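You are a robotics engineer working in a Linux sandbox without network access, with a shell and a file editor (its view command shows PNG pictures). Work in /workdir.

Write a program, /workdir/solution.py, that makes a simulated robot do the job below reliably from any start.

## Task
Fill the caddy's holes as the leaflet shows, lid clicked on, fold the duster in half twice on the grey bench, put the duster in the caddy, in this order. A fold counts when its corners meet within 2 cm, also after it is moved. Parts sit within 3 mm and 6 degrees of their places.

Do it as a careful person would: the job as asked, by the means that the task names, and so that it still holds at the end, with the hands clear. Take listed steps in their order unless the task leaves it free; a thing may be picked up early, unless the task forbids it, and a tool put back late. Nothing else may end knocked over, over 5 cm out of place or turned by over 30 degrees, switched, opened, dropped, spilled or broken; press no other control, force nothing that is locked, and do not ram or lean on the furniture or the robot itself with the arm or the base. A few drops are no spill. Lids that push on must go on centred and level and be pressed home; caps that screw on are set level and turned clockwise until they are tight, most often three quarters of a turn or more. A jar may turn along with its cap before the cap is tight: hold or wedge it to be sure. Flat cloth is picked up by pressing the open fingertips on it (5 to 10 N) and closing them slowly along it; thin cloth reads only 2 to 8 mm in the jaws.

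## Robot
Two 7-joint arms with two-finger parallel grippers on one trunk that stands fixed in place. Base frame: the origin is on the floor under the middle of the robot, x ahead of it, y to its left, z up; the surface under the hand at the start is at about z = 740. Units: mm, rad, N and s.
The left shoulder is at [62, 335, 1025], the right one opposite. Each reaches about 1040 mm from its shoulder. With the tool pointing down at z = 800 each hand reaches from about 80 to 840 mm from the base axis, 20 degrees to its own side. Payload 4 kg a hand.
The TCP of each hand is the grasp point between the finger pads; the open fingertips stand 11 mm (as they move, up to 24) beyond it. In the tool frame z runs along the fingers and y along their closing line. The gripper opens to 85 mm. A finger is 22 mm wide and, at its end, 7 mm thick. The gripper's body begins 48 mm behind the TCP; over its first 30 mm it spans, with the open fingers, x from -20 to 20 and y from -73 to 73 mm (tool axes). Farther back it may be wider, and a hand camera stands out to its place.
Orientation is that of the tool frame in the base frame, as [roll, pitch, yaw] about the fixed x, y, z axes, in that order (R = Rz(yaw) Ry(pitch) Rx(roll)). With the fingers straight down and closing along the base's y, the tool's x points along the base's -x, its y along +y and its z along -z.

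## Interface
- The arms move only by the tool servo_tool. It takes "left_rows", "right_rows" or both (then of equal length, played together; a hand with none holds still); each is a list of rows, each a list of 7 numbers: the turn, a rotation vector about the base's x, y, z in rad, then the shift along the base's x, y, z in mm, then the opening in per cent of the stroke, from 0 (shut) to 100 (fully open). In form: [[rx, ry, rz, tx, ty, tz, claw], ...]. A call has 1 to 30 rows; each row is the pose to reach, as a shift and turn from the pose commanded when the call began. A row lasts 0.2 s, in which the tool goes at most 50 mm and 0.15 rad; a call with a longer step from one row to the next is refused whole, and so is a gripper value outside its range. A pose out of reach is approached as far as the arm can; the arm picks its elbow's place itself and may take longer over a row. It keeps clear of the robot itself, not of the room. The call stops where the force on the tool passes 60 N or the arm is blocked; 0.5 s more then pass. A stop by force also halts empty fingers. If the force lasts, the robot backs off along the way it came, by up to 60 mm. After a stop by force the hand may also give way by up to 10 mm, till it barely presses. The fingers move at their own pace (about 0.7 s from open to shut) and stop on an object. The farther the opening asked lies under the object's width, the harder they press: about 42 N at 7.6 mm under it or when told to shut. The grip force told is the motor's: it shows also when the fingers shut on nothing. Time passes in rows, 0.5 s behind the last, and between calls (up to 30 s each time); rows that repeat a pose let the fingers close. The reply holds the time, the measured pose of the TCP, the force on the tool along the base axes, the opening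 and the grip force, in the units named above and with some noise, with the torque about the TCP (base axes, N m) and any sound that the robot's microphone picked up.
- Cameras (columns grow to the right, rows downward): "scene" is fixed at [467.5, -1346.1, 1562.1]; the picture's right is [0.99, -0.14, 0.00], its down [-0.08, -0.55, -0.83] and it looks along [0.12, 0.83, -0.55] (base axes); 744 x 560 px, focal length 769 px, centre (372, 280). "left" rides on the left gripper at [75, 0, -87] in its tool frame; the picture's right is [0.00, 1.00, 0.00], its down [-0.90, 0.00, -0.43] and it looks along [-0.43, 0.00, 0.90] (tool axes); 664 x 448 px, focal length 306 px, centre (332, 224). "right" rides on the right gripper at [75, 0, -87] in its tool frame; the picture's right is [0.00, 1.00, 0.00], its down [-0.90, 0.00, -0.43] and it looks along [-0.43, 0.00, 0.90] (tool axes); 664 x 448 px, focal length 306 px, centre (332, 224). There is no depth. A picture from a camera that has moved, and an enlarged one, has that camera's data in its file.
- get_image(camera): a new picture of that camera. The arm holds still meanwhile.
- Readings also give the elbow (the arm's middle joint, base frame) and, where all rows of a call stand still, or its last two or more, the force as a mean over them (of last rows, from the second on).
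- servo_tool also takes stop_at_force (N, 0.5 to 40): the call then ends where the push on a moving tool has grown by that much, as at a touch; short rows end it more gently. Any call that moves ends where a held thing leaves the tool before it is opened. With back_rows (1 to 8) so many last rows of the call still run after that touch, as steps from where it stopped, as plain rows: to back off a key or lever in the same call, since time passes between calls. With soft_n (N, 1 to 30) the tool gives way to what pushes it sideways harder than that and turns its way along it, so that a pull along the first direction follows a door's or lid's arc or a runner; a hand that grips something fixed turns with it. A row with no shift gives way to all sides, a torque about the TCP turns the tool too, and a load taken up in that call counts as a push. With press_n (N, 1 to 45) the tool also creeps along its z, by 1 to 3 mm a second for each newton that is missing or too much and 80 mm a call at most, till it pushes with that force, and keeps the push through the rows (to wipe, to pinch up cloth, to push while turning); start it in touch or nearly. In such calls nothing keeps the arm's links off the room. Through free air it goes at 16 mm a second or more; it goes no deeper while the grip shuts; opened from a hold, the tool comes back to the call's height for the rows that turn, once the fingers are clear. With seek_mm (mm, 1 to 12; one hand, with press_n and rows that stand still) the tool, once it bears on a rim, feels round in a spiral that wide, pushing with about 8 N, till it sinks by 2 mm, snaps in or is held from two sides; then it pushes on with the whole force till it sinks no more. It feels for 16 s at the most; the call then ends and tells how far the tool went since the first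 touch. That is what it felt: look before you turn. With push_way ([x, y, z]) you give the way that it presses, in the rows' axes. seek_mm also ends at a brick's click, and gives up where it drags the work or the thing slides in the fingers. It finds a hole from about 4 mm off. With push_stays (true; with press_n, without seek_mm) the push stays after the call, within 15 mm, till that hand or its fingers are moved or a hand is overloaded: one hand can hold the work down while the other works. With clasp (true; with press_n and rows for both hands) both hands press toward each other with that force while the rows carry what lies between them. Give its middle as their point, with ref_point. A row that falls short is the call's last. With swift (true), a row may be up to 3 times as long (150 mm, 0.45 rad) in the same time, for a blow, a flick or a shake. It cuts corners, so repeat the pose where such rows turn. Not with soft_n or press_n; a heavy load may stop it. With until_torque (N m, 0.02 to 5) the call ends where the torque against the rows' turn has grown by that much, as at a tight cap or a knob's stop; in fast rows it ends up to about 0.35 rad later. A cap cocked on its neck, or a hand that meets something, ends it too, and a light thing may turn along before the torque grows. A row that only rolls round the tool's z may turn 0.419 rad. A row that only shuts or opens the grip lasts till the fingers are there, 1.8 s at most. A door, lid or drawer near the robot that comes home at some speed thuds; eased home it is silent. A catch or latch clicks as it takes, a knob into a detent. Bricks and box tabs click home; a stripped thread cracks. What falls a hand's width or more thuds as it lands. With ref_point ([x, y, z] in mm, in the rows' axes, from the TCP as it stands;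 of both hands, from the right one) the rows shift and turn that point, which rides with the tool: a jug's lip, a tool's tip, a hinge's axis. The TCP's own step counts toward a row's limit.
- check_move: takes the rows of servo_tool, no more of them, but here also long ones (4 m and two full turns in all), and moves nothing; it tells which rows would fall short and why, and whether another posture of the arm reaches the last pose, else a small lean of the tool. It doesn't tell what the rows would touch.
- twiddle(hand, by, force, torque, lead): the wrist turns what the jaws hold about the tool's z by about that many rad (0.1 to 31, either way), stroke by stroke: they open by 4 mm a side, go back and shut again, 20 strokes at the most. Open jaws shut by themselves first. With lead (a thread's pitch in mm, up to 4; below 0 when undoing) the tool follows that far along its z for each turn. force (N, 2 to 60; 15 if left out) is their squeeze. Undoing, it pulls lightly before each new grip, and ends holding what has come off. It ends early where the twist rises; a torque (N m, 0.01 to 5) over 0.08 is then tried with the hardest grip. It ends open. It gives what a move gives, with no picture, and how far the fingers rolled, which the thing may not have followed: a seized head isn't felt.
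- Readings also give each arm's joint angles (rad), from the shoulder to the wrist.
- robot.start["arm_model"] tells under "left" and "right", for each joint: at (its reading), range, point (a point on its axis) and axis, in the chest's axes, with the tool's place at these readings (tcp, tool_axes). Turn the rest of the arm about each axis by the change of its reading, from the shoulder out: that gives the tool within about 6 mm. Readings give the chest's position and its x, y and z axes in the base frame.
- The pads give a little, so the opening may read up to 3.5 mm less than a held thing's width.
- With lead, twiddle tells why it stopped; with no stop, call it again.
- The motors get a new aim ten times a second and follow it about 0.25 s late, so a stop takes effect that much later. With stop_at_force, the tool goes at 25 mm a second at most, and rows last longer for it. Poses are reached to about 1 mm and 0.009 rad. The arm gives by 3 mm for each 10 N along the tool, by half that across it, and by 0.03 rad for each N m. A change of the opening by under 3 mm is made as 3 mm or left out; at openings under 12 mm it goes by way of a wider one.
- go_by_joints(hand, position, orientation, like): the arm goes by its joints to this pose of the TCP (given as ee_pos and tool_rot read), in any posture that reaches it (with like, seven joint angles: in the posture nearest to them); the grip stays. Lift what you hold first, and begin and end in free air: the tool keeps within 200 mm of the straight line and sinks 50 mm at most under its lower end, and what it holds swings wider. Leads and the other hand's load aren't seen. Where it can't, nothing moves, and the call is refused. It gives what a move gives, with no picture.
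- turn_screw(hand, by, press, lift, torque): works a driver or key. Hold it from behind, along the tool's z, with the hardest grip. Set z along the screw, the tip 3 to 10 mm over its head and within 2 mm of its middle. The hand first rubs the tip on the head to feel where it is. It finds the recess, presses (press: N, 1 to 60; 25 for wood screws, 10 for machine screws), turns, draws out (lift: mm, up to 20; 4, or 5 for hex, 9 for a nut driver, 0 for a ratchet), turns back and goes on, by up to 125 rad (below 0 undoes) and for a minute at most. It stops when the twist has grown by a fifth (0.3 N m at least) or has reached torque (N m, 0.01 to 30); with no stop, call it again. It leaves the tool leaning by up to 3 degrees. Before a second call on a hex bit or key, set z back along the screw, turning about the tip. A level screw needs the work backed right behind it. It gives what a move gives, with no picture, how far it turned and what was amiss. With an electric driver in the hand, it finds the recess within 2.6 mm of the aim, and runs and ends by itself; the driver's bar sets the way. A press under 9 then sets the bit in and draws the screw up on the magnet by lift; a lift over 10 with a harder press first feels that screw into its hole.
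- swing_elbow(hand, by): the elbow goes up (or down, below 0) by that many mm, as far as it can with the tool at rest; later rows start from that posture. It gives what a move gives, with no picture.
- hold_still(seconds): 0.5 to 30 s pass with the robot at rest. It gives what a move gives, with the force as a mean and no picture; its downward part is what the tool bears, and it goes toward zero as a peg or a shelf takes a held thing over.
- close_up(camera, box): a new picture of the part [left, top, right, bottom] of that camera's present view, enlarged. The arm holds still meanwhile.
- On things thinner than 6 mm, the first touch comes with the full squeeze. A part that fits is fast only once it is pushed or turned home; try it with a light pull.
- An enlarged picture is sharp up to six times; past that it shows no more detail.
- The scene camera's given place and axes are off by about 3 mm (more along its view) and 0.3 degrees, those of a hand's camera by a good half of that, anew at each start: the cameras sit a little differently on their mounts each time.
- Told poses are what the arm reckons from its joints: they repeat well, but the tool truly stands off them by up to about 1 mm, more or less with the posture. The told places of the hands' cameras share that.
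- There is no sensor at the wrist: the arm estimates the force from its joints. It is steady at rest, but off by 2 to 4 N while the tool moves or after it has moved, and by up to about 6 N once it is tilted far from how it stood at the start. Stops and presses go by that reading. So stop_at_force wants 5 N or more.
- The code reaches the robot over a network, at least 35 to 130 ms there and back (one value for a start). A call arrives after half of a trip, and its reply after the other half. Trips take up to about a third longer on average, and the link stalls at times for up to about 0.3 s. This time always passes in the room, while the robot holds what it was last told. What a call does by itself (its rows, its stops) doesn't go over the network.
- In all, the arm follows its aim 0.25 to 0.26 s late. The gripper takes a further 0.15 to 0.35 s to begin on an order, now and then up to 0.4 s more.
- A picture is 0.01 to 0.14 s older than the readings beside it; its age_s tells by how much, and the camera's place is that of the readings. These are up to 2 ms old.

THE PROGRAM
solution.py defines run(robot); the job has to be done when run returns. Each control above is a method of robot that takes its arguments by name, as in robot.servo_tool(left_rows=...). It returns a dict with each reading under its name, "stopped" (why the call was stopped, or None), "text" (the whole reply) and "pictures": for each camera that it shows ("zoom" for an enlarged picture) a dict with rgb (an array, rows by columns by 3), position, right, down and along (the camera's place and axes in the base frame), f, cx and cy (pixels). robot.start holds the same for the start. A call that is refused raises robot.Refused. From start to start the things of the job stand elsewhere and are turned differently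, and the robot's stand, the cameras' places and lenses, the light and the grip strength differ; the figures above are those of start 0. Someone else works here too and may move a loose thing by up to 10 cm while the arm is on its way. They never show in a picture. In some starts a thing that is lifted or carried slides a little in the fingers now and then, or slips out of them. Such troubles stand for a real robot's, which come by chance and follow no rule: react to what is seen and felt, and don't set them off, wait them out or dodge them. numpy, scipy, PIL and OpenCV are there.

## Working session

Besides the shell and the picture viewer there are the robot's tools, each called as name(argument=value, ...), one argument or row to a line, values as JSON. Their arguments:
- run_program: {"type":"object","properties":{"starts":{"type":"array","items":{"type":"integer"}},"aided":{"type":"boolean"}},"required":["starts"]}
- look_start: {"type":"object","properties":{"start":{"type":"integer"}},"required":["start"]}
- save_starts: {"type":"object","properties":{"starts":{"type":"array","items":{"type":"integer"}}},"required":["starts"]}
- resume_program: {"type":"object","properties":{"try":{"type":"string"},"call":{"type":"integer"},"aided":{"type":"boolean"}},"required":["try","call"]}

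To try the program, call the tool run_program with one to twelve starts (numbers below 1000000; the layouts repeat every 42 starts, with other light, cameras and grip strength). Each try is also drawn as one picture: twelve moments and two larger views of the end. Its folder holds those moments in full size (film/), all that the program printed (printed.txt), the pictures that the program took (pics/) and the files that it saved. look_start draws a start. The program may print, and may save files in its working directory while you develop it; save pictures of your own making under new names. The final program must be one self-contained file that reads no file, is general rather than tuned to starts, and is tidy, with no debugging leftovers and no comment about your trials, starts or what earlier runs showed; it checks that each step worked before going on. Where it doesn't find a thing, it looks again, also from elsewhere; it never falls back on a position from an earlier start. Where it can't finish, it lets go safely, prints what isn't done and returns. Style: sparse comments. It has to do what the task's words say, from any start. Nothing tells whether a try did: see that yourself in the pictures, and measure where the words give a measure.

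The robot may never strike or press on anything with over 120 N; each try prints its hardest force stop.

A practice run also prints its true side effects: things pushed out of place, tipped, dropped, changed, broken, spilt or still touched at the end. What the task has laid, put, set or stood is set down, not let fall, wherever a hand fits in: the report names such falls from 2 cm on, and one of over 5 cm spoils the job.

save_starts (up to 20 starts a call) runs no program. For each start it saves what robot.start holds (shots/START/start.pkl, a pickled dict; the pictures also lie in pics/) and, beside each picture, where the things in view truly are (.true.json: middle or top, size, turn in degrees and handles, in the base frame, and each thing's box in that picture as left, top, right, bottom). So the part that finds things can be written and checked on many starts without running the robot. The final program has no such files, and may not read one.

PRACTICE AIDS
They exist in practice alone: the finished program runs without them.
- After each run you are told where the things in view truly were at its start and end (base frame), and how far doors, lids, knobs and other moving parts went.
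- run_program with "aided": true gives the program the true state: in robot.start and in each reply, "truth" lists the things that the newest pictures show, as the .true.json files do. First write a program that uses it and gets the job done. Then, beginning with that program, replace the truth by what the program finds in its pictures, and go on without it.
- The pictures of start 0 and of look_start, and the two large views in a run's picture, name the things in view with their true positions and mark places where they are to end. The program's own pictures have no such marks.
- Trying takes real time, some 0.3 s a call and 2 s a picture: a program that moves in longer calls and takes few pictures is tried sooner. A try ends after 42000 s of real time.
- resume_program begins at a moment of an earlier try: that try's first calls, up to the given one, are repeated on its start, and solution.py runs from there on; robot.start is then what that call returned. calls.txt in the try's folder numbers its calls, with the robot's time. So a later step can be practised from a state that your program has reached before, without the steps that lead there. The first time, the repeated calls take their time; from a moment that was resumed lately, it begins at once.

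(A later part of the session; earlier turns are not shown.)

```bash
cd /workdir && cat src/h_duster.py
```

```text
TRAIL = 307.0
TOP_COST = 7.0
OPENING = 62.0
Pass = collections.namedtuple("Pass", "cost spots start goal")


class Duster:
    """Spreads the duster, folds it and puts it away. An edge is a frame whose yaw points off the cloth."""

    def __init__(self, place):
        self.place, self.rig, self.hands = place, place.rig, Hands(place)
        self.middle = place.heap.mean(0) if len(place.heap) else place.bench[:2] - [150, 0]
        place.heap = place.heap[:0]
        self.folds = self.scoops = self.tangles = self.setbacks = 0
        self.tried, self.released, self.balked = [], [], []
        self.hold, self.open_way = {}, 0.0
        self.brink = Brink(self.hands)
        self.square = np.array([max(self.brink.x + 30, 290) + HALF, self.brink.wide.y, 0.0])

    def lookout(self, hand, point):
        options = []
        for back, height in itertools.product(np.arange(-120, 500, 40), (440, 380)):
            camera = at(point + [-30, 170 * SIDE[hand]], BENCH_Z + height)
            camera[:2] -= back * unit((camera - SHOULDER[hand])[:2])
            sight = unit(at(point, BENCH_Z) - camera)
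            axes = turn(np.cross(-UP, sight)) @ tool_axes(bearing(camera - SHOULDER[hand]) / 2, 0.2)
            pos = camera - axes @ CAMERA_AT
            options.append((abs(back) / 100 - height / 100 + 30 * max(strain(hand, pos, axes) - 0.7, 0), pos, axes))
        return cheapest(options)[1:]

    def seek(self):
        place = self.place
        for middle in [place.bench[:2] + [x, y] for x in (-200, 20) for y in (0, 380, -380)]:
            with contextlib.suppress(Failed):
                return Outline([place.overlook(middle)], middle)
        raise Failed("the duster was not found")

    def level(self):
        return float(self.place.ground(self.middle)) + CLOTH_Z - BENCH_Z

    def look(self):
        """The duster's outline in two wide views and in two close ones."""
        for _ in range(3):
            aim = self.middle
            self.hands.go({hand: self.lookout(hand, aim) for hand in HANDS}, STROKE)
            try:
                outline = Outline([self.place.picture(hand) for hand in HANDS], aim)
            except Failed:
                outline = self.seek()
            self.middle = outline.middle
            if outline.whole and norm(outline.middle - aim) < 70 or norm(outline.middle - aim) < 20:
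                break
        self.brink.sight_rim(outline.views)
        radius, z = np.linalg.norm(outline.points - self.middle, axis=1).max() + 15, self.level()
        close = Outline([self.rig.peer(hand, at(self.middle, z), radius) for hand in HANDS], self.middle, z)
        outline.close_views = close.views
        cnote(self, "LOOK %d area %.2f" % (self.folds, close.area / CLOTH ** 2))
        return outline, close

    def doubt(self, tip):
        return tip.doubt + 0.7 * sum(norm(tip.point - spot) < 55 for spot in self.tried)

    def passes(self, cost, first, second):
        """The ways to lay the duster out from pinches at two spots."""
        for hands, flip in ((HANDS[::-1], 0), (HANDS, math.pi)):
            start = at((first + second) / 2, wrap(bearing(second - first) - math.pi / 2 + flip))
            if abs(start[2]) < 1.9:
                yield Pass(cost + 0.1 * start[2] ** 2, dict(zip(hands, (first, second))), start, ahead(self.square, HALF - 32))

    def corner_pairs(self, outline, tips):
        """Passes that take the duster by what may be neighbouring corners."""
        for first, second in itertools.permutations(tips, 2):
            chord = norm(second.point - first.point)
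            edge = at((first.point + second.point) / 2, bearing(second.point - first.point) - math.pi / 2)
            beyond = into(edge, outline.points)[0]
            if chord < 160 or beyond.max() > 30 - beyond.min():
                continue
            skew = abs(wrap(first.outward - edge[2] + math.pi / 4)) + abs(wrap(second.outward - edge[2] - math.pi / 4))
            again = sum(any(norm(tip.point - spot) < 80 for spot in self.released[::10]) for tip in (first, second))
            cost = self.doubt(first) + self.doubt(second) + 0.4 * skew + max(0, 280 - chord) / 22 + beyond.max() / 50
            cost += 4 * (chord > CLOTH + 15) + 7 * (again == 2) + 2.5 * again * (outline.area > 0.52 * CLOTH ** 2)
            yield from self.passes(cost, corner_spot(first, edge[2]), corner_spot(second, edge[2]))

    def hem_pairs(self, outline, tips):
        """Passes that take the duster at two places of a straight stretch of its hem."""
        grips = []
        for hem in outline.hems():
            if all(norm(hem.point - spot) > 60 for spot in self.released):
                crowded = sum(max(0, 62 - norm(hem.point - tip.point)) / 25 for tip in tips)
                grips.append((self.doubt(hem) + crowded, hem, ahead(at(hem.point, hem.outward), -RIDGE) + QUARTER))
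        for tip in tips:
            thick = max(outline.spill(tip.index + 30 * side) for side in (1, -1))
            again = any(norm(tip.point - spot) < 80 for spot in self.released)
            grips.append((self.doubt(tip) + 0.2 * max(0, thick - 2.5) + 2 * again, tip, None))
        found = []
        for (doubt, first, one), (more, second, other) in itertools.permutations(grips, 2):
            corners = (one is None) + (other is None)
            if corners < 2 and outline.is_straight(first, second):
                outward = bearing(second.point - first.point) - math.pi / 2
                one, other = (corner_spot(tip, outward) if spot is None else spot for tip, spot in ((first, one), (second, other)))
                span = norm((other - one)[:2])
                if span > 70:
                    between = outline.crease(ahead(at((one + other) / 2, outward), 8), 16, span)
                    cost = doubt + more + 0.5 * between + max(0, 260 - span) / 80 + 2.5 * (corners == 0 and outline.area < 0.5 * CLOTH ** 2)
                    found += self.passes(cost, one, other)
        return sorted(found, key=lambda one: one.cost)[:24]

    def top_pairs(self, outline):
        """Passes that take the upper layer of a tangle at two smooth places."""
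        spots = [spot for spot in at(outline.middle, 0) + lattice(*[np.arange(-192, 193, 16)] * 2, np.arange(4) * math.pi / 4)
                 if all(outline.depth(out_of(spot, (0, by))) > 18 for by in (-32, 32))]
        grips = sorted(((outline.crease(spot), spot) for spot in spots), key=lambda grip: grip[0])
        grips = list({tuple(np.round(spot[:2] / 40)): (doubt, spot) for doubt, spot in grips[::-1]}.values())
        found = []
        for (doubt, one), (more, other) in itertools.combinations(grips, 2):
            span = norm((other - one)[:2])
            found += self.passes(TOP_COST + doubt + more + max(0, 240 - span) / 70, one, other) if span > 110 else []
        return sorted(found, key=lambda one: one.cost)[:12]

    def choose(self, passes, weight=0.25):
        """The cheapest of these passes that the hands can make, with its plan in place of its spots."""
        best = Pass(math.inf, None, None, None)
        for one in sorted(passes, key=lambda one: one.cost):
            if one.cost < best.cost:
                effort, plan = self.hands.plan(one.spots, {hand: moved(spot, one.start, one.goal) for hand, spot in one.spots.items()})
                balks = sum(norm(one.spots[hand][:2] - spot[:2]) < 45 for hand, spot in self.balked if hand in one.spots)
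                best = cheapest([best, one._replace(cost=one.cost + weight * effort + balks, spots=plan)])
        return best

    def take(self, chosen, slack):
        """Pinches the duster up, drawing the hands together by slack."""
        hands, plan = self.hands, chosen.spots
        if plan is None:
            raise Failed("no hand gets at the duster")
        note("PASS", "".join(h[0] for h in plan), chosen.cost, 0, [tipinfo(self.rig, s[0]) for s in plan.values()], "|", chosen.start, chosen.goal)
        self.tried = self.tried[-4:] + [spot[:2] for spot, _ in plan.values()]
        self.balked += [(hand, spot) for hand, (spot, _) in plan.items()]
        hands.go({**PARK, **hands.over(plan, 70)}, hands.opening)
        middle = np.mean([spot[:2] for spot, _ in plan.values()], 0)
        hands.pinch(plan, {hand: slack * unit(middle - spot[:2]) for hand, (spot, _) in plan.items()})
        cnote(self, "lifted")
        self.balked = []
        self.hold = {hand: moved(at(hands.tip(hand), spot[2]), chosen.start, np.zeros(3)) for hand, (spot, _) in plan.items()}

    def stops(self, frame, *steps):
        """The stops for the held edge at these distances ahead of a frame and heights."""
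        return [(height, {hand: moved(spot, np.zeros(3), ahead(frame, by)) for hand, spot in self.hold.items()}) for by, height in steps]

    def hoist(self, start, goal, top, first=1.0):
        """Lifts the held cloth clear and brings it to the goal, turning it nearer to there where room is short."""
        shares = (0, first), (0.25, 1), (0.5, 1), (0.75, 1), (1, 1)
        turns = [start + at(shift, 0) for shift in ((0, 0), (goal - start) / 2, self.square - start, goal - start)]
        self.hands.sweep([[self.stops(one + t * (goal - one), (0, share * top))[0] for t, share in shares] for one in turns])

    def trails(self, edge, span, length):
        """Lists of stops that lay the held edge down, with the hands so far apart, or else aside and closer."""
        line = self.hold["left"][:2] - self.hold["right"][:2]
        steps = (-TRAIL, length + 8), (80 - TRAIL, 0.86 * length), (-22, 45), (0, 32)
        for width, back, aside in itertools.product((span, min(span, 260), min(span, 200)), (0, 45), (0, 40, -40)):
            wider = turn(edge[2] * UP) @ at((width - norm(line)) / 2 * unit(line), 0)
            yield [(height, {hand: spot + SIDE[hand] * wider for hand, spot in spots.items()})
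                   for height, spots in self.stops(edge + [-back, aside, 0], *steps)]

    def lay_out(self, outline, tips=None):
        """Takes the duster up with both hands, takes up the slack between them and trails it onto the bench."""
        hands = self.hands
        hands.opening = OPENING
        self.tangles = self.tangles + 1 if outline.area < 0.42 * CLOTH ** 2 else 0
        if tips:
            passes = self.corner_pairs(outline, tips)
        else:
            passes = dev_passes(self, outline)
        chosen = self.choose(passes)
        if chosen.cost > 18 or self.tangles % 6 == 5 and chosen.cost > 8:
            return self.fetch(outline.tips())
        self.take(chosen, 6)
        self.released = []
        length = CLOTH - OPENING - 8 + np.interp(chosen.cost, (4, 8), (0, 60))
        span = hands.span()
        with contextlib.suppress(Slipped):
            self.hoist(at((chosen.start[:2] + self.middle) / 2, chosen.start[2]), ahead(chosen.goal, -TRAIL), length + 35, 0.6)
            span = hands.stretch(380)
        note("span", span)
        cnote(self, "hanging")
        with contextlib.suppress(Slipped):
            hands.sweep(self.trails(chosen.goal, span, length), 100)
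        self.set_down(chosen.goal)

    def set_down(self, edge):
        ends = [self.hands.tip(hand)[:2] for hand in self.hold]
        self.middle, self.tried, self.released = self.square[:2], [], np.linspace(ends[0], ends[-1], 11)
        self.hands.release(self.hold, way(edge[2]), 10)

    def single_passes(self, tips):
        for tip, hand, edge, side in itertools.product(tips, HANDS, (-1, 1), (-1, 1)):
            swing = wrap(self.square[2] + side * math.pi / 2 - tip.outward)
            goal = ahead(at(self.square, tip.outward + swing), HALF - 10)
            cost = self.doubt(tip) + 0.1 * swing ** 2 + max(0, 50 - self.place.room_on_bench(ahead(goal, -380))) / 40
            yield Pass(cost, {hand: corner_spot(tip, tip.outward + edge)}, at(tip.point - 42 * way(tip.outward), tip.outward), goal)

    def fetch(self, tips):
        """Lifts the duster by one of these corners and trails it to where both hands get at it."""
        self.hands.opening = OPENING
        chosen = self.choose(self.single_passes(tips))
        self.take(chosen, 0)
        self.hoist(at((chosen.start[:2] + self.middle) / 2, chosen.start[2]), ahead(chosen.goal, -330), 415)
        self.hands.sweep([self.stops(chosen.goal, (-320, 340), (-22, 45), (0, 32))], 100)
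        self.set_down(chosen.goal)

    def near_corners(self, outline):
        """The corners of an edge that lies straight and flat along the bench's front, if there is one."""
        for left, right in itertools.permutations(outline.tips(), 2):
            line = left.point - right.point
            skew = abs(wrap(left.outward - bearing(line) - math.pi / 4)) + abs(wrap(right.outward - bearing(line) - 3 * math.pi / 4))
            if abs(wrap(bearing(line) - math.pi / 2)) < 0.35 and -34 < norm(line) - CLOTH < 11 and skew < 0.6:
                note("near edge", norm(line), left.doubt, right.doubt, skew, tipinfo(self.rig, left.point), tipinfo(self.rig, right.point))
                if max(left.doubt, right.doubt) < 2.2 and norm((left.point + right.point) / 2 - ahead(self.square, -HALF)[:2]) < 120:
                    return {"left": left.point, "right": right.point}
        return None

    def side_edges(self):
        """Places for the open edge of the doubled duster that leave one end of it to the bench's front, with their costs."""
        brink = self.brink
        for back, aside, yaw, side, flip in itertools.product((15, 60), (-60, 0, 60, 120), (-0.25, 0, 0.25), (1, -1), (1, -1)):
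            strip = ahead(np.array([brink.x + back + 100 * abs(yaw), brink.narrow.y + aside, yaw]), HALF)
            edge = ahead(strip + [0, 0, side * math.pi / 2], HALF / 2)
            held = at(edge, yaw + flip * side * math.pi / 2)
            room = self.place.room_on_bench(out_of(edge, lattice(np.linspace(-HALF, 65, 4), np.linspace(-HALF, HALF, 5)))).min()
            cost = back / 200 + abs(aside) / 200 + 3 * abs(yaw) + (max(0, 14 - room) / 14) ** 2
            for height, spots in self.stops(held, (55 * flip, CLOTH - 6), (-190 * flip, 180), (0, 20)) if cost < 4 else ():
                poses = {hand: carrying(hand, spot, height) for hand, spot in spots.items()}
                cost += sum(effort / 2 + max(0, 10 - self.place.clearance(posed_arm(hand, *pose, 26))) / 4 for hand, (effort, pose) in poses.items())
            yield cost + 9 * (room < -14), edge, held, flip

    def fold(self, corners):
        """Hangs the duster by its near corners, trails the lower half onto the bench and lays the held corners on the others."""
        hands, brink = self.hands, self.brink
        brink.face_to_face()
        self.middle, self.released = np.array([brink.x + 130, brink.wide.y]), []
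        brink.take_edge(corners, 200)
        start = at((hands.tip("left") + hands.tip("right")) / 2, 0)
        self.hold = {hand: np.array([0, hands.span() / 2, -math.pi / 2]) * SIDE[hand] for hand in HANDS}
        edge, held, flip = cheapest(self.side_edges())[1:]
        note("X fold", edge, flip)
        self.hoist(ahead(start, 60), ahead(held, 55 * flip), CLOTH + 19)
        cnote(self, "hang")
        steps = (55, CLOTH - 6), (25, CLOTH - 56), (-130, 200), (-182, 180), (-170, 132)
        hands.sweep([self.stops(held, *[(by * flip, height) for by, height in steps])], 90)
        self.middle, forward = ahead(edge, -HALF / 2)[:2], way(edge[2])
        cnote(self, "trailed")
        ends = [brink.sight(hand, corner, CLOTH_Z, 90).corner(corner, 60) for hand, corner in zip(HANDS[::-flip], corners_of(edge, CLOTH))]
        note("far", *ends, norm(ends[1] - ends[0]))
        held = at(np.mean(ends, 0), held[2] + wrap(bearing(ends[1] - ends[0]) - math.pi / 2 - edge[2]))
        steps = (-105, 108), (-55, 58), (-DEPTH - 3, 9)
        hands.sweep([self.stops(held, *[(by * flip, height) for by, height in steps])], 70, -0.3 * forward)
        self.folds, self.open_way = 1, edge[2]
        dev_held(hands)
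        hands.release(HANDS, forward, DEPTH)

    def fold_again(self, corners, length):
        open_side = nearer_hand(way(self.open_way))
        with self.brink.side_by_side():
            self.middle = np.array([self.brink.x + 110, self.brink.narrow.y])
            self.brink.take_edge(corners, length, OTHER[open_side])
            self.brink.lay_on(length, open_side)
            self.folds, self.open_way = 2, SIDE[open_side] * math.pi / 4

    def tray_routes(self, stands):
        """Ways to trail the hanging packet over a wall into the tray, as (cost, stand, direction, poses)."""
        tray = out_of(self.place.caddy, TRAY_MIDDLE)
        steps = [(-190, 270, 0), (-190, 228, 0), (-140, 200, 0), (-60, 125, -0.1), (35, 50, -0.3), (102 - CORNER_DEPTH, 18, -0.4)]
        for stand, quarter, face in itertools.product(stands, (0.5, 1.5, 2.5, 3.5), (0, math.pi)):
            cost, hand, _, slant = stand
            upright = turn(face * UP) @ leaning(-SIDE[hand] * math.pi / 2, (0, slant))
            yaw, poses = self.place.caddy[2] + quarter * math.pi / 2, []
            for forward, height, wanted in steps:
                tip, options = at(tray + forward * way(yaw), CADDY_FLOOR + height), []
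                for tilt in np.arange(-0.5, 0.51, 0.1):
                    axes = turn(yaw * UP) @ rolled(upright, tilt)
                    pos = tip - fingertip(2) * axes[:, 2]
                    effort = max(strain(hand, pos + at(more * way(yaw), more), axes) for more in (0, 35))
                    options.append((abs(tilt - wanted) + 2 * effort ** 6, pos, axes))
                more, *pose = cheapest(options)
                cost += more / 2 + max(0, 12 - self.place.clearance(posed_arm(hand, *pose, 26))) / 3
                poses.append(tuple(pose))
            hem = out_of(at(tray, yaw), lattice((-210,), (-80, 0, 80), (TRAY_TOP + 10, TRAY_TOP + 150)))
            cost += max(0, 15 - self.place.leaflet_distance(hem).min()) / 5
            yield cost + 4.5 * (face == 0) + 3 * (quarter < 2), stand, way(yaw), poses

    def stow(self, corner):
        """Takes the folded duster by its open corner and lays it in the tray."""
        place, brink, rig = self.place, self.brink, self.rig
        place.seek_caddy()
        stand, direction, poses = cheapest(self.tray_routes([cheapest(brink.corner_stands(hand)) for hand in HANDS]))[1:]
        hand, y, slant = stand[1:]
        note("X stow", hand, slant, direction, poses[0][1][:2, 1] @ direction, y, stand[0], wrap(bearing(direction) - place.caddy[2]))
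        brink.present(corner, y)
        self.middle, self.open_way = np.array([brink.x + 80, y]), math.pi
        cnote(self, "drawn")
        brink.take_corner(hand, y, slant)
        self.folds = 0
        cnote(self, "hang")
        zoom_scene(rig, self.hands.tip(hand) - 90 * UP, 130)
        below = (self.hands.tip(hand) + lattice((0,), (-50, 0, 50), (-170, -110, -50)) - rig.pos(hand)) @ rig.axes(hand)
        for _ in range(3):
            place.travel(hand, *poses[0], load=np.c_[below, np.full(len(below), 25)])
            planned = place.caddy
            if not place.find_caddy([place.picture(hand)]):
                place.find_caddy([place.picture("scene")])
            if norm((place.caddy - planned)[:2]) < 6:
                break
            direction, poses = cheapest(self.tray_routes([stand]))[2:]
        self.middle = out_of(place.caddy, TRAY_MIDDLE)
        rig.follow({hand: poses[1:]}, speed=70)
        zoom_scene(rig, at(self.middle, 760), 130)
        self.hands.release([hand], direction, CORNER_DEPTH - 10, 10)
        self.folds, self.open_way = 2, bearing(direction)
        place.unwind(hand)

    def corners_meet(self, corner):
        """Looks closely, and twice if in doubt, whether the layers' corners lie together."""
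        z, aim, gaps = self.level(), ahead(corner, -17), []
        for slant in (0.55, 0.25):
            with contextlib.suppress(Failed):
                self.place.overlook(aim, 230, slant=-slant * way(corner[2]))
            gaps.append(corner_gap(self.rig.peer(nearer_hand(aim), at(aim, z), 55), corner, z))
            dev_gap(self, corner, z, gaps[-1])
            if np.mean(gaps) < 19:
                return True
        return False

    def is_neat(self, outline, size, corners):
        """Whether the duster has the shape that its folds should give it, with its corners together."""
        if self.folds == 0 or np.abs(size - 1.025 * np.array([CLOTH / self.folds, HALF])).max() > 9.5:
            return False
        return outline.area > 0.915 * size.prod() and all(map(self.corners_meet, corners))

    def advance(self):
        """Looks at the duster and takes it one step on, or back if the last one went wrong; tells whether it is put away."""
        wide, close = self.look()
        frame, size = close.box(0.0)
        in_tray = self.place.ground(frame) != BENCH_Z
        corners = [at(out_of(frame, size / 2 * signs), frame[2] + bearing(signs)) for signs in lattice((-1, 1), (-1, 1))]
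        corners.sort(key=lambda corner: abs(wrap(corner[2] - self.open_way)))
        loose, closed = corners[:3 - self.folds], corners[3 - self.folds:]
        dev_neat(self, close, frame, size)
        if self.folds == 0 and not in_tray:
            near = self.near_corners(wide) if self.scoops < 3 else None
            self.scoops = self.scoops + 1 if near else 0
            if near:
                self.fold(near)
            else:
                self.lay_out(wide)
        elif self.setbacks > 4 or not self.is_neat(close, size, loose):
            note("NOT NEAT")
            self.folds, self.tried = 0, [] if in_tray else 2 * [corner[:2] for corner in closed]
            (self.fetch if in_tray else self.lay_out)(wide)
        elif self.folds == 1:
            near = corners_of(ahead(frame + [0, 0, math.pi], size[0] / 2), size[1])
            self.fold_again({hand: close.corner(corner, 60) for hand, corner in zip(HANDS, near)}, size[0])
        elif not in_tray:
            self.stow(at(close.corner(loose[0], 40), loose[0][2]))
        else:
            return True
        return False

    def put_away(self):
        for _ in range(40):
            try:
                if self.advance():
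                    return
                self.setbacks = 0
            except Failed as trouble:
                print(f"{trouble}; trying again")
                dev_trouble(self, trouble)
                self.setbacks += 1
                self.hands.let_go(self.square[:2])
        raise Failed("the duster could not be folded and put away")
```

```bash
cd /workdir && cat src/d_parts.py
```

```text
PITCHES = (0.0, 0.2, -0.2, 0.4, -0.35, 0.6)
CAN_TOP = CADDY_FLOOR + 42
LID_SEAT = CADDY_FLOOR + 34.5
HOVER = 56.0
PAD_MIDDLE = 12 * UP


def grip_point(name, pose, axes):
    """Where the TCP is when it holds a part that rests in this pose."""
    width, height, depth = GRIPS[name]
    above_ground = width / 2 if is_lying(pose[1]) else height
    depth = min(depth, (above_ground - 1.5 - 9 * abs(axes[2, 0])) / -axes[2, 2])
    return pose[0] + height * pose[1][:, 2] - (fingertip(width) - depth) * axes[:, 2]


def headroom(name, axes):
    """How far a hand rises from its grip to be clear of a part."""
    return (GRIPS[name][0] / 2 if is_lying(axes) else SIZES[name][1] - GRIPS[name][1]) + 42


def heading_of(axes):
    return bearing(across(axes[:, 1]))


def slipped(hold, axes, slid, tilt):
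    """A hold after the part has slid down and tipped between the pads."""
    spin = turn(np.multiply.outer(tilt, [0, 1, 0]))
    origin = hold[0] - np.multiply.outer(slid, axes[2]) - PAD_MIDDLE
    return PAD_MIDDLE + (spin @ origin[..., None])[..., 0], spin @ hold[1]


def cheapest(options):
    best = min(options, key=lambda option: option[0], default=None)
    if best is None:
        raise Failed("the arms have no way to do it")
    return best


class Filler:
    """Puts the parts into the caddy. A hold is a part's pose in the tool frame."""

    def __init__(self, place):
        self.place, self.rig = place, place.rig
        self.hand = self.part = self.hold = self.source = self.lost_at = None
        self.fell = self.upside_down = False
        self.empty, self.fitted, self.tilt = [], set(), 0.0

    def seat(self, name):
        if name == "lid":
            return at(self.place.parts["can"][0], LID_SEAT), turn(self.place.caddy[2] * UP)
        return at(out_of(self.place.caddy, HOLES[name]), CADDY_FLOOR), turn(self.place.caddy[2] * UP)

    def stance(self, hand, name, pose, pitch, turns=None, seated=False):
        """The cost and the tool axes of the best way to hold a part in this pose, headed by one of turns from its yaw."""
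        place = self.place
        outward, yaw = bearing(pose[0] - SHOULDER[hand]), row_of(name, *pose)[2]
        balls = hand_balls(GRIPS[name][0] + (10 if seated else 22))
        parked = placed(hand_balls(STROKE), *PARK[OTHER[hand]])
        options = [(math.inf, None)]
        for swing in turns or np.arange(0, 6.28, math.pi / (2 if name == "bar" else 12)):
            axes = tool_axes(yaw + swing, pitch)
            pos = grip_point(name, pose, axes)
            effort = max(strain(hand, pos, axes), strain(hand, at(pos, 890), axes))
            if effort >= 1:
                continue
            swept = np.concatenate([placed(balls, pos + z * UP, axes) for z in (0, 25, 60)])
            room = place.clearance(swept, (name, "can") if pose[0][2] > BLOCK_TOP + 12 else (name,), parked)
            if room > 1.5:
                cost = 1.5 * effort ** 2 + 0.15 * abs(wrap(yaw + swing - outward)) + max(0, 12 - room) / 5
                options.append((cost + max(0, 10 - place.heap_distance(swept)) / 6 + 0.3 * seated * abs(math.sin(swing)), axes))
        return cheapest(options)

    def carry_plan(self, hand, name, source, goal, seated=False, turns=None, pitches=PITCHES, tip_by=0.0):
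        """The cheapest (cost, hand, axes to pick with, axes to put down with) between two poses."""
        best = (math.inf, hand, None, None)
        for pitch in pitches:
            if 3 * abs(pitch) < best[0]:
                cost, pick = self.stance(hand, name, source, pitch, turns)
                if cost < math.inf:
                    more, put = self.stance(hand, name, goal, pitch + tip_by, None if tip_by else turns, seated)
                    best = cheapest([best, (cost + more + 3 * abs(pitch), hand, pick, put)])
        return best

    def free_spots(self, name):
        """Free places on the bench that both hands get at, the best first."""
        place = self.place
        spots = lattice(np.arange(320, 700, 20), np.arange(-260, 460, 20), [BENCH_Z])
        room = place.room_on_bench(spots) + 25
        for other, (origin, _) in place.parts.items():
            if other != name:
                room = np.minimum(room, np.linalg.norm(spots[:, :2] - origin[:2], axis=1) - SIZES[other][0])
        if len(place.heap):
            room = np.minimum(room, np.linalg.norm(spots[:, None, :2] - place.heap, axis=2).min(1))
        far = np.max([np.linalg.norm(spots[:, :2] - SHOULDER[hand][:2], axis=1) for hand in HANDS], 0)
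        cost = np.maximum(far - 600, 0) / 60 + np.maximum(130 - room, 0) / 30 + np.abs(spots[:, 1]) / 400
        return spots[room > 65][np.argsort(cost[room > 65])]

    def ways_onward(self, name):
        """Plans that take a standing part to its seat, or to where the other hand gets it."""
        source, seat = self.place.parts[name], self.seat(name)
        plans = [(*self.carry_plan(hand, name, source, seat, True), None) for hand in HANDS]
        if cheapest(plans)[0] > 4:
            for spot, hand in itertools.product(self.free_spots(name)[:12:6], HANDS):
                last = nearer_hand(seat[0])
                goal = spot, turn(bearing(spot - SHOULDER[last]) * UP)
                cost, *first = self.carry_plan(hand, name, source, goal)
                if cost < math.inf and norm(spot - source[0]) > 40:
                    plans.append((cost + 2 + self.carry_plan(last, name, goal, seat, True)[0], *first, goal))
        return plans

    def ways_up(self, name):
        """Plans that stand a lying part up, or lay it where that can be done."""
        source, plans = self.place.parts[name], []
        for spot, hand in itertools.product(self.free_spots(name)[:24:8], HANDS):
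            outward = bearing(spot - SHOULDER[hand])
            upright = spot, turn(outward * UP)
            laid = pose_of(resting(name, self.place.ground, True), at(spot, outward + math.pi))
            for swing, pitches, tip_by in ((math.pi, (0.9, 1.05), -math.pi / 2), (0.0, (-0.55, -0.7), math.pi / 2)):
                plans.append((*self.carry_plan(hand, name, source, upright, False, [swing], pitches, tip_by), upright))
                cost, *rest = self.carry_plan(hand, name, source, laid, False, [swing])
                plans.append((cost + 8, *rest, laid))
        return plans

    def sight(self, hand, name, seated=False):
        """Looks closely at a resting part and takes its exact place."""
        place = self.place
        origin, axes = place.parts[name]
        lying, known = is_lying(axes), row_of(name, origin, axes)
        view = self.rig.peer(hand, origin + SIZES[name][1] * 0.6 * axes[:, 2], 55).without([], place.heap)
        poses = resting(name, place.ground, True) if lying else standing(origin[2])
        spin = 0.04 if lying else 0.07 * (name == "bar")
        rows = lattice(np.arange(-15, 16, 2.5), np.arange(-15, 16, 2.5), np.arange(-12, 13, 3) * spin if spin else [0])
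        row, score = search(SHAPES[name].above(BLOCK_TOP - origin[2] if seated else -1), [view], poses, known + rows, (1, 1, spin), 1.5, 0.4, 2)
        note("sight", name, row, score, row - known)
        found = score > (0.2 if seated else 0.27)
        if found:
            place.parts[name] = pose_of(poses, row)
        return found

    def settle(self, hand, pos, axes):
        """Takes out what is left between the hand and a pose."""
        rig = self.rig
        if norm(rig.pos(hand) - pos) > 0.35 or Rotation.from_matrix(rig.axes(hand) @ axes.T).magnitude() > 0.006:
            rig.move(hand, pos, axes, speed=40)

    def come_over(self, hand, name, pose, axes):
        above = grip_point(name, pose, axes) + headroom(name, pose[1]) * UP
        self.place.travel(hand, above, axes, claw=min(GRIPS[name][0] + 22, STROKE))

    def grasp(self, hand, name, pose, axes):
        rig, pos = self.rig, grip_point(name, pose, axes)
        rig.move(hand, at(pos, rig.pos(hand)[2] - 15), axes)
        rig.move(hand, pos, axes, speed=60, stop_at_force=12)
        if rig.pos(hand)[2] > pos[2] + 4:
            raise Failed(f"the fingers met something at the {name}")
        self.settle(hand, pos, axes)
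        rig.jaws({hand: GRIPS[name][0] - 10}, 4)
        note("grip", name, rig.width(hand), rig.state[hand + "_finger_force"], rig.pos(hand) - pos)
        self.check_grip(name)

    def pick(self, hand, name, axes):
        place, rig, planned = self.place, self.rig, self.place.parts[name]
        self.come_over(hand, name, planned, axes)
        if not self.sight(hand, name):
            raise Failed(f"the {name} is not where it was")
        pose = place.parts[name]
        axes = pose[1] @ planned[1].T @ axes
        self.grasp(hand, name, pose, axes)
        del place.parts[name]
        self.source, self.tilt = (pose, axes), 0.0
        self.hold = rig.axes(hand).T @ (pose[0] - rig.pos(hand)) * [1, 0, 1], axes.T @ pose[1]
        rig.shift(hand, 26 * UP, speed=80)

    def holds(self, name):
        return abs(self.rig.width(self.hand) - GRIPS[name][0] + 1) < 3.5 and self.rig.claw[self.hand] < GRIPS[name][0] - 5

    def check_grip(self, name):
        if not self.holds(name):
            raise Failed(f"the {name} is not in the jaws")

    def held_pose(self, hand):
        return self.rig.pos(hand) + self.rig.axes(hand) @ self.hold[0], self.rig.axes(hand) @ self.hold[1]

    def carry(self, hand, name, origin, axes):
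        """Brings the held part to a place and makes up for how it has moved in the fingers; gives the hand's axes."""
        rig, height = self.rig, SIZES[name][1]
        self.check_grip(name)
        axes = axes @ hinge(1, -self.tilt)
        load = np.concatenate([part_balls(name, self.hold[0] - sunk * axes[2], self.hold[1]) for sunk in (0, height / 4)])
        self.place.travel(hand, origin - axes @ self.hold[0], axes, load=load)
        self.check_grip(name)
        slid, tilt = self.sight_hold(hand, name)
        if slid or tilt:
            self.hold, self.tilt, axes = slipped(self.hold, axes, slid, tilt), self.tilt + tilt, axes @ hinge(1, -tilt)
            rig.reach({hand: [(origin - axes @ self.hold[0], axes)]}, speed=60)
        return axes

    def sight_hold(self, hand, name):
        """How far the held part has slid down and tipped in the fingers."""
        pos, axes, height = self.rig.pos(hand), self.rig.axes(hand), SIZES[name][1]
        origin, own = self.held_pose(hand)
        view = self.rig.peer(hand, origin + 0.6 * height * own[:, 2], 50)
        view.open = np.ones_like(view.open)
        tilts = [0] if name in ("can", "lid") else np.arange(-11, 12) * 0.04
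        slid, tilt, x, y = lattice(np.arange(-4, 0.55 * height, 1), tilts, (-1, 0, 1), (-0.6, 0, 0.6)).T
        origins, turned = slipped(self.hold, axes, slid, tilt)
        poses = pos + (origins + np.c_[x, y, 0 * x]) @ axes.T, axes @ turned
        scores = SHAPES[name].edge_score([view], *poses, 0.5) * (1 + SHAPES[name].tone_score([view], *poses))
        moved = (slid > 2) | (np.abs(tilt) > 0.05)
        best = np.argmax(scores * (1 - 0.08 * moved - 0.004 * np.abs(slid) - 0.02 * np.abs(x)))
        note("slide", name, slid[best], tilt[best], scores[best] / 2, true_hold(self.rig, hand, name, origin, own))
        return moved[best] * max(slid[best], 0), tilt[best] * (abs(tilt[best]) > 0.05)

    def sight_caddy(self, hand, name, held):
        """Takes the caddy's exact place from a close view of its holes."""
        place = self.place
        view = self.rig.peer(hand, at(self.seat(name)[0], BLOCK_TOP), 95).without([held] + place.hulls())
        shape = block_shape(PARTS[PARTS.index(name):])
        hole = at(HOLES[name], 0)
        poses = standing(lambda rows: BENCH_Z + rows[:, 3], pivot=hole)
        start = np.array([*out_of(place.caddy, hole)[:2], place.caddy[2], 0])
        rows = start + lattice(np.arange(-12, 13, 3), np.arange(-12, 13, 3), (-0.04, 0, 0.04), [0])
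        matches = [search(shape, [view], poses, some, (1, 1, 0.01, 1), 2, 0.5, 2) for some in (start[None], rows)]
        row, score = max(matches, key=lambda match: match[1])
        note("block", name, (row - start) * [1, 1, 57.3, 1], score, shape.edge_score([view], *poses(row[None]), 0.5))
        if score < 0.2 or shape.edge_score([view], *poses(row[None]), 0.5)[0] < 0.48 or abs(row[3]) > 5:
            raise Failed("the caddy is not where it was")
        place.set_caddy(at(pose_of(poses, row)[0], row[2]))

    def sight_can(self, hand, held):
        origin, axes = self.seat("can")
        view = self.rig.peer(hand, at(origin, CAN_TOP), 55).without([held])
        rim = Shape([(25, 0), (25, 1)]).ring(25, 0, 60, 1).spot("cream", [(8, 0, -4), (0, 12, -4), (0, -12, -4)])
        rows = at(origin, 0) + lattice(np.arange(-12, 13, 2), np.arange(-12, 13, 2), [0])
        row, score = search(rim, [view], standing(CAN_TOP), rows, (1, 1, 0), 1.2, 0.4, 1)
        note("rim", row[:2] - origin[:2], score)
        if score < 0.3:
            raise Failed("the open can is not where it was")
        self.place.parts["can"] = at(row, origin[2]), axes

    def hover_offset(self, name, axes):
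        """From its target to where a held part leaves the camera a free view of it."""
        radius, height = SIZES[name]
        ahead, eye = at(way(heading_of(axes)), 0), axes @ (CAMERA_AT - self.hold[0])
        hidden = max(radius + (radius - eye @ ahead) * (HOVER + z) / (eye[2] - z) for z in (0, height))
        return HOVER * UP - (hidden + radius + 8) * ahead

    def insert(self, hand, name, axes):
        place, rig = self.place, self.rig
        planned = place.caddy[2]
        mouth = CAN_TOP if name == "lid" else BLOCK_TOP
        axes = self.carry(hand, name, at(self.seat(name)[0], mouth) + self.hover_offset(name, axes), axes)
        held = part_hull(name, *self.held_pose(hand), 3)
        if name == "lid":
            self.sight_can(hand, held)
        else:
            self.sight_caddy(hand, name, held)
        axes, seat = turn((place.caddy[2] - planned) * UP) @ axes, self.seat(name)
        home = seat[0] - axes @ self.hold[0]
        entry = home + (mouth - seat[0][2]) * UP
        rig.move(hand, at(home, rig.pos(hand)[2]), axes, speed=90)
        rig.move(hand, entry + 4 * UP, axes, speed=60, stop_at_force=12)
        self.check_grip(name)
        if rig.pos(hand)[2] > entry[2] + 8:
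            raise Failed(f"the {name} met something on its way down")
        self.settle(hand, entry + 4 * UP, axes)
        rig.sounds = ""
        rig.move(hand, entry - 6 * UP, axes, speed=15)
        on_rim = rig.pos(hand)[2] > entry[2] - 2.7
        note("entry", name, rig.pos(hand) - entry, rig.force(hand))
        self.check_grip(name)
        if on_rim:
            rig.shift(hand, 3 * UP)
            self.feel_round(hand)
        elif name != "lid":
            rig.shift(hand, (home[2] - rig.pos(hand)[2]) * UP, speed=20)
        note("home", name, rig.pos(hand) - home, rig.force(hand))
        if rig.pos(hand)[2] > home[2] + (5.5 if name == "lid" else 8):
            self.upside_down = self.fell and name == "lid"
            raise Failed(f"the {name} did not go into its hole")
        self.let_go(hand, name, seat)
        if name == "lid":
            self.press_lid(hand, axes)
        if not self.is_seated(hand, name) and self.missing([name]):
            self.square_up(name)

    def square_up(self, name):
        """Squeezes a part that leans in its hole upright, across the block and then along it."""
        seat = self.seat(name)
        self.hand = hand = nearer_hand(seat[0])
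        stances = [cheapest([self.stance(hand, name, seat, pitch, (swing, swing + math.pi), True) for pitch in PITCHES])
                   for swing in (0, math.pi / 2)]
        if name == "lid" or cheapest(stances)[1] is None:
            raise Failed(f"the {name} does not sit in its place")
        for _, axes in stances:
            if axes is not None and name not in self.place.parts:
                self.place.parts[name] = seat
                self.come_over(hand, name, seat, axes)
                self.open_wide(hand, name, grip_point(name, seat, axes))
                self.grasp(hand, name, seat, axes)
                self.let_go(hand, name, seat)
                self.is_seated(hand, name)
        self.place.parts.setdefault(name, seat)

    def is_seated(self, hand, name):
        parts, seat = self.place.parts, self.seat(name)
        parts[name] = seat
        note("seated?", name, tz(self.rig, name))
        if not self.sight(hand, name, True) or norm(parts[name][0] - seat[0]) > (9 if name == "lid" else 4.5):
            del parts[name]
        return name in parts

    def missing(self, names):
        """Those of these parts that no slanting look at the block shows in their places."""
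        place = self.place
        for tilt in (0.4, 0.3, -0.3):
            if names:
                middle, slant = out_of(place.caddy, HOLES["stick"]), across(way(place.caddy[2]))
                hand = nearer_hand(middle)
                place.overlook(middle, 280, slant=tilt * slant * math.copysign(1, slant @ (middle - SHOULDER[hand][:2])))
                names = [name for name in names if not self.is_seated(hand, name)]
            if names:
                place.seek_caddy()
        return names

    def feel_round(self, hand):
        self.rig.jaws({hand: self.rig.claw[hand]}, 2, press_n=8, seek_mm=4, push_way=[0, 0, -1])

    def press_lid(self, hand, axes):
        """Presses the middle of the lid with the fingertips, harder and harder till it clicks."""
        rig = self.rig
        clear = rig.pos(hand)
        corner = [-7 * np.sign(round(axes[2, 0], 1)), 0, fingertip(12)]
        touch = self.place.parts["lid"][0] + 12.5 * UP - axes @ corner
        rig.jaws({hand: 12}, 2)
        rig.move(hand, touch + 8 * UP, axes, speed=70)
        rig.move(hand, touch + 2 * UP, axes, speed=12)
        for force in (8, 15, 22, 30, 38, 45):
            if force == 15 and rig.pos(hand)[2] > touch[2] + 3.5:
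                self.feel_round(hand)
            if force <= 15 or "snap" not in rig.sounds:
                rig.jaws({hand: 12}, 2, press_n=force, push_way=[0, 0, -1])
                note("press", force, rig.pos(hand) - touch, rig.force(hand), rig.sounds)
        rig.shift(hand, 15 * UP, speed=40)
        rig.move(hand, clear, axes, claw=70)
        if "snap" not in rig.sounds:
            self.upside_down = self.fell
            raise Failed("the lid did not click on")

    def open_wide(self, hand, name, pos):
        """Opens the jaws for a part as far as there is room with the hand at this place."""
        widths = GRIPS[name][0] + np.array([10, 18, 26])
        rooms = np.array([self.place.clearance(placed(hand_balls(width), pos, self.rig.axes(hand)), [name]) for width in widths])
        self.rig.jaws({hand: widths[rooms > min(rooms[0], 5) - 0.3].max()}, 3)

    def let_go(self, hand, name, pose):
        self.open_wide(hand, name, self.rig.pos(hand))
        self.place.parts[name] = pose
        self.rig.shift(hand, headroom(name, pose[1]) * UP, speed=60)

    def set_down(self, hand, name, pose, axes):
        axes = self.carry(hand, name, pose[0] + 30 * UP, axes)
        self.rig.move(hand, pose[0] - axes @ self.hold[0] - 2 * UP, axes, speed=25, stop_at_force=10)
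        self.let_go(hand, name, (pose[0], axes @ self.hold[1]))

    def turn_over(self, giver, name, spot):
        """Passes the held part to the other hand, which takes it by its other end and stands it on the spot."""
        place, rig, taker = self.place, self.rig, OTHER[giver]
        width, height, depth = GRIPS[name]
        pitch = math.asin(self.source[1][2, 0]) + math.pi / 2
        self.carry(giver, name, at((min(spot[0], 520), 0), 930), tool_axes(-SIDE[giver] * math.pi / 2, pitch))
        axes = leaning(0.0, [0, SIDE[giver] * math.pi / 2])
        foot = fingertip(width) - depth + height
        pos = self.held_pose(giver)[0] - (foot - SIZES[name][1]) * axes[:, 2]
        place.travel(taker, pos - 90 * axes[:, 2], axes, claw=width + 20)
        rig.move(taker, pos, axes, speed=60)
        rig.jaws({taker: width - 10}, 4)
        if abs(rig.width(taker) - width) > 4:
            rig.jaws({taker: STROKE})
            rig.shift(taker, -90 * axes[:, 2])
            raise Failed(f"the {name} could not be passed from hand to hand")
        rig.jaws({giver: width + 20}, 3)
        rig.shift(giver, -90 * rig.axes(giver)[:, 2])
        self.hand, self.hold, self.tilt = taker, (foot * UP, tool_axes(0.0).T), 0.0
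        self.source, self.upside_down = ((spot, np.eye(3)), tool_axes(0.0)), False
        place.park(giver)
        self.set_down(taker, name, *self.source)

    def ways_aside(self, name):
        """Plans that stand a part on a free spot."""
        goals = [(spot, np.eye(3)) for spot in self.free_spots(None)[:12:6]]
        return [(*self.carry_plan(hand, name, self.place.parts[name], goal), goal) for goal in goals for hand in HANDS]

    def advance(self, name):
        """Carries a part one stage on its way, or a neighbour out of the way; tells whether the part is in its place."""
        parts = self.place.parts
        plans = [(*plan, name) for plan in (self.ways_up if is_lying(parts[name][1]) else self.ways_onward)(name)]
        for other in PARTS[PARTS.index(name) + 1:]:
            blocked = all(plan[0] == math.inf for plan in plans)
            if blocked and other in parts and not is_lying(parts[other][1]) and norm(parts[other][0] - parts[name][0]) < 110:
                plans += [(*plan, other) for plan in self.ways_aside(other)]
        cost, hand, pick, put, goal, name = cheapest(plans + [(math.inf, None, None, None, None, name)])
        note("plan", name, np.array([p[0] for p in plans]), hand, goal is None)
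        if cost == math.inf:
            raise Failed(f"no hand can take the {name} to its place")
        self.hand, self.part = hand, name
        self.place.park(OTHER[hand])
        self.pick(hand, name, pick)
        if self.upside_down:
            self.turn_over(hand, name, self.free_spots(name)[0])
        elif goal is not None:
            self.set_down(hand, name, goal, put)
        else:
            self.insert(hand, name, put)
            return True
        return False

    def recover(self, name):
        """Frees the hand after a trouble, and forgets where the part is unless it is in sight."""
        place, rig, hand = self.place, self.rig, self.hand
        if name not in place.parts:
            self.lost_at = rig.pos(hand)
        rig.shift(hand, max(0.0, 850 - rig.pos(hand)[2]) * UP, speed=60)
        if self.holds(name) and name not in place.parts:
            with contextlib.suppress(Failed):
                self.set_down(hand, name, *self.source)
                self.lost_at = None
        self.fell |= name not in place.parts
        if name in place.parts and not self.sight(hand, name):
            self.forget(name)
        place.seek_caddy()

    def forget(self, name):
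        spot = row_of(name, *self.place.parts.pop(name))[:2]
        self.empty.append(spot)
        self.lost_at = spot if self.lost_at is None else self.lost_at

    def fit(self, name):
        self.lost_at, self.empty, self.fell, self.upside_down = None, [], False, False
        for _ in range(20):
            self.hand = None
            if name not in self.place.parts:
                self.place.seek_part(name, self.lost_at, self.empty)
            try:
                if self.advance(name):
                    self.fitted.add(name)
                    return
            except Failed as trouble:
                print(f"{trouble}; trying again")
                note("TROUBLE", trouble)
                if self.hand is None:
                    self.forget(name)
                else:
                    with contextlib.suppress(Failed):
                        self.recover(self.part)
        raise Failed(f"the {name} could not be put in its place")

    def fill(self):
        """Fits the parts in the leaflet's order, and again those that are then not seen in their places."""
        for _ in range(3):
            for name in PARTS:
                if name not in self.fitted:
                    self.fit(name)
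            for name in self.missing(PARTS[1:]):
                try:
                    self.square_up(name)
                except Failed:
                    self.fitted.remove(name)
            if len(self.fitted) == len(PARTS):
                return
        raise Failed("the parts do not stay in their places")
```

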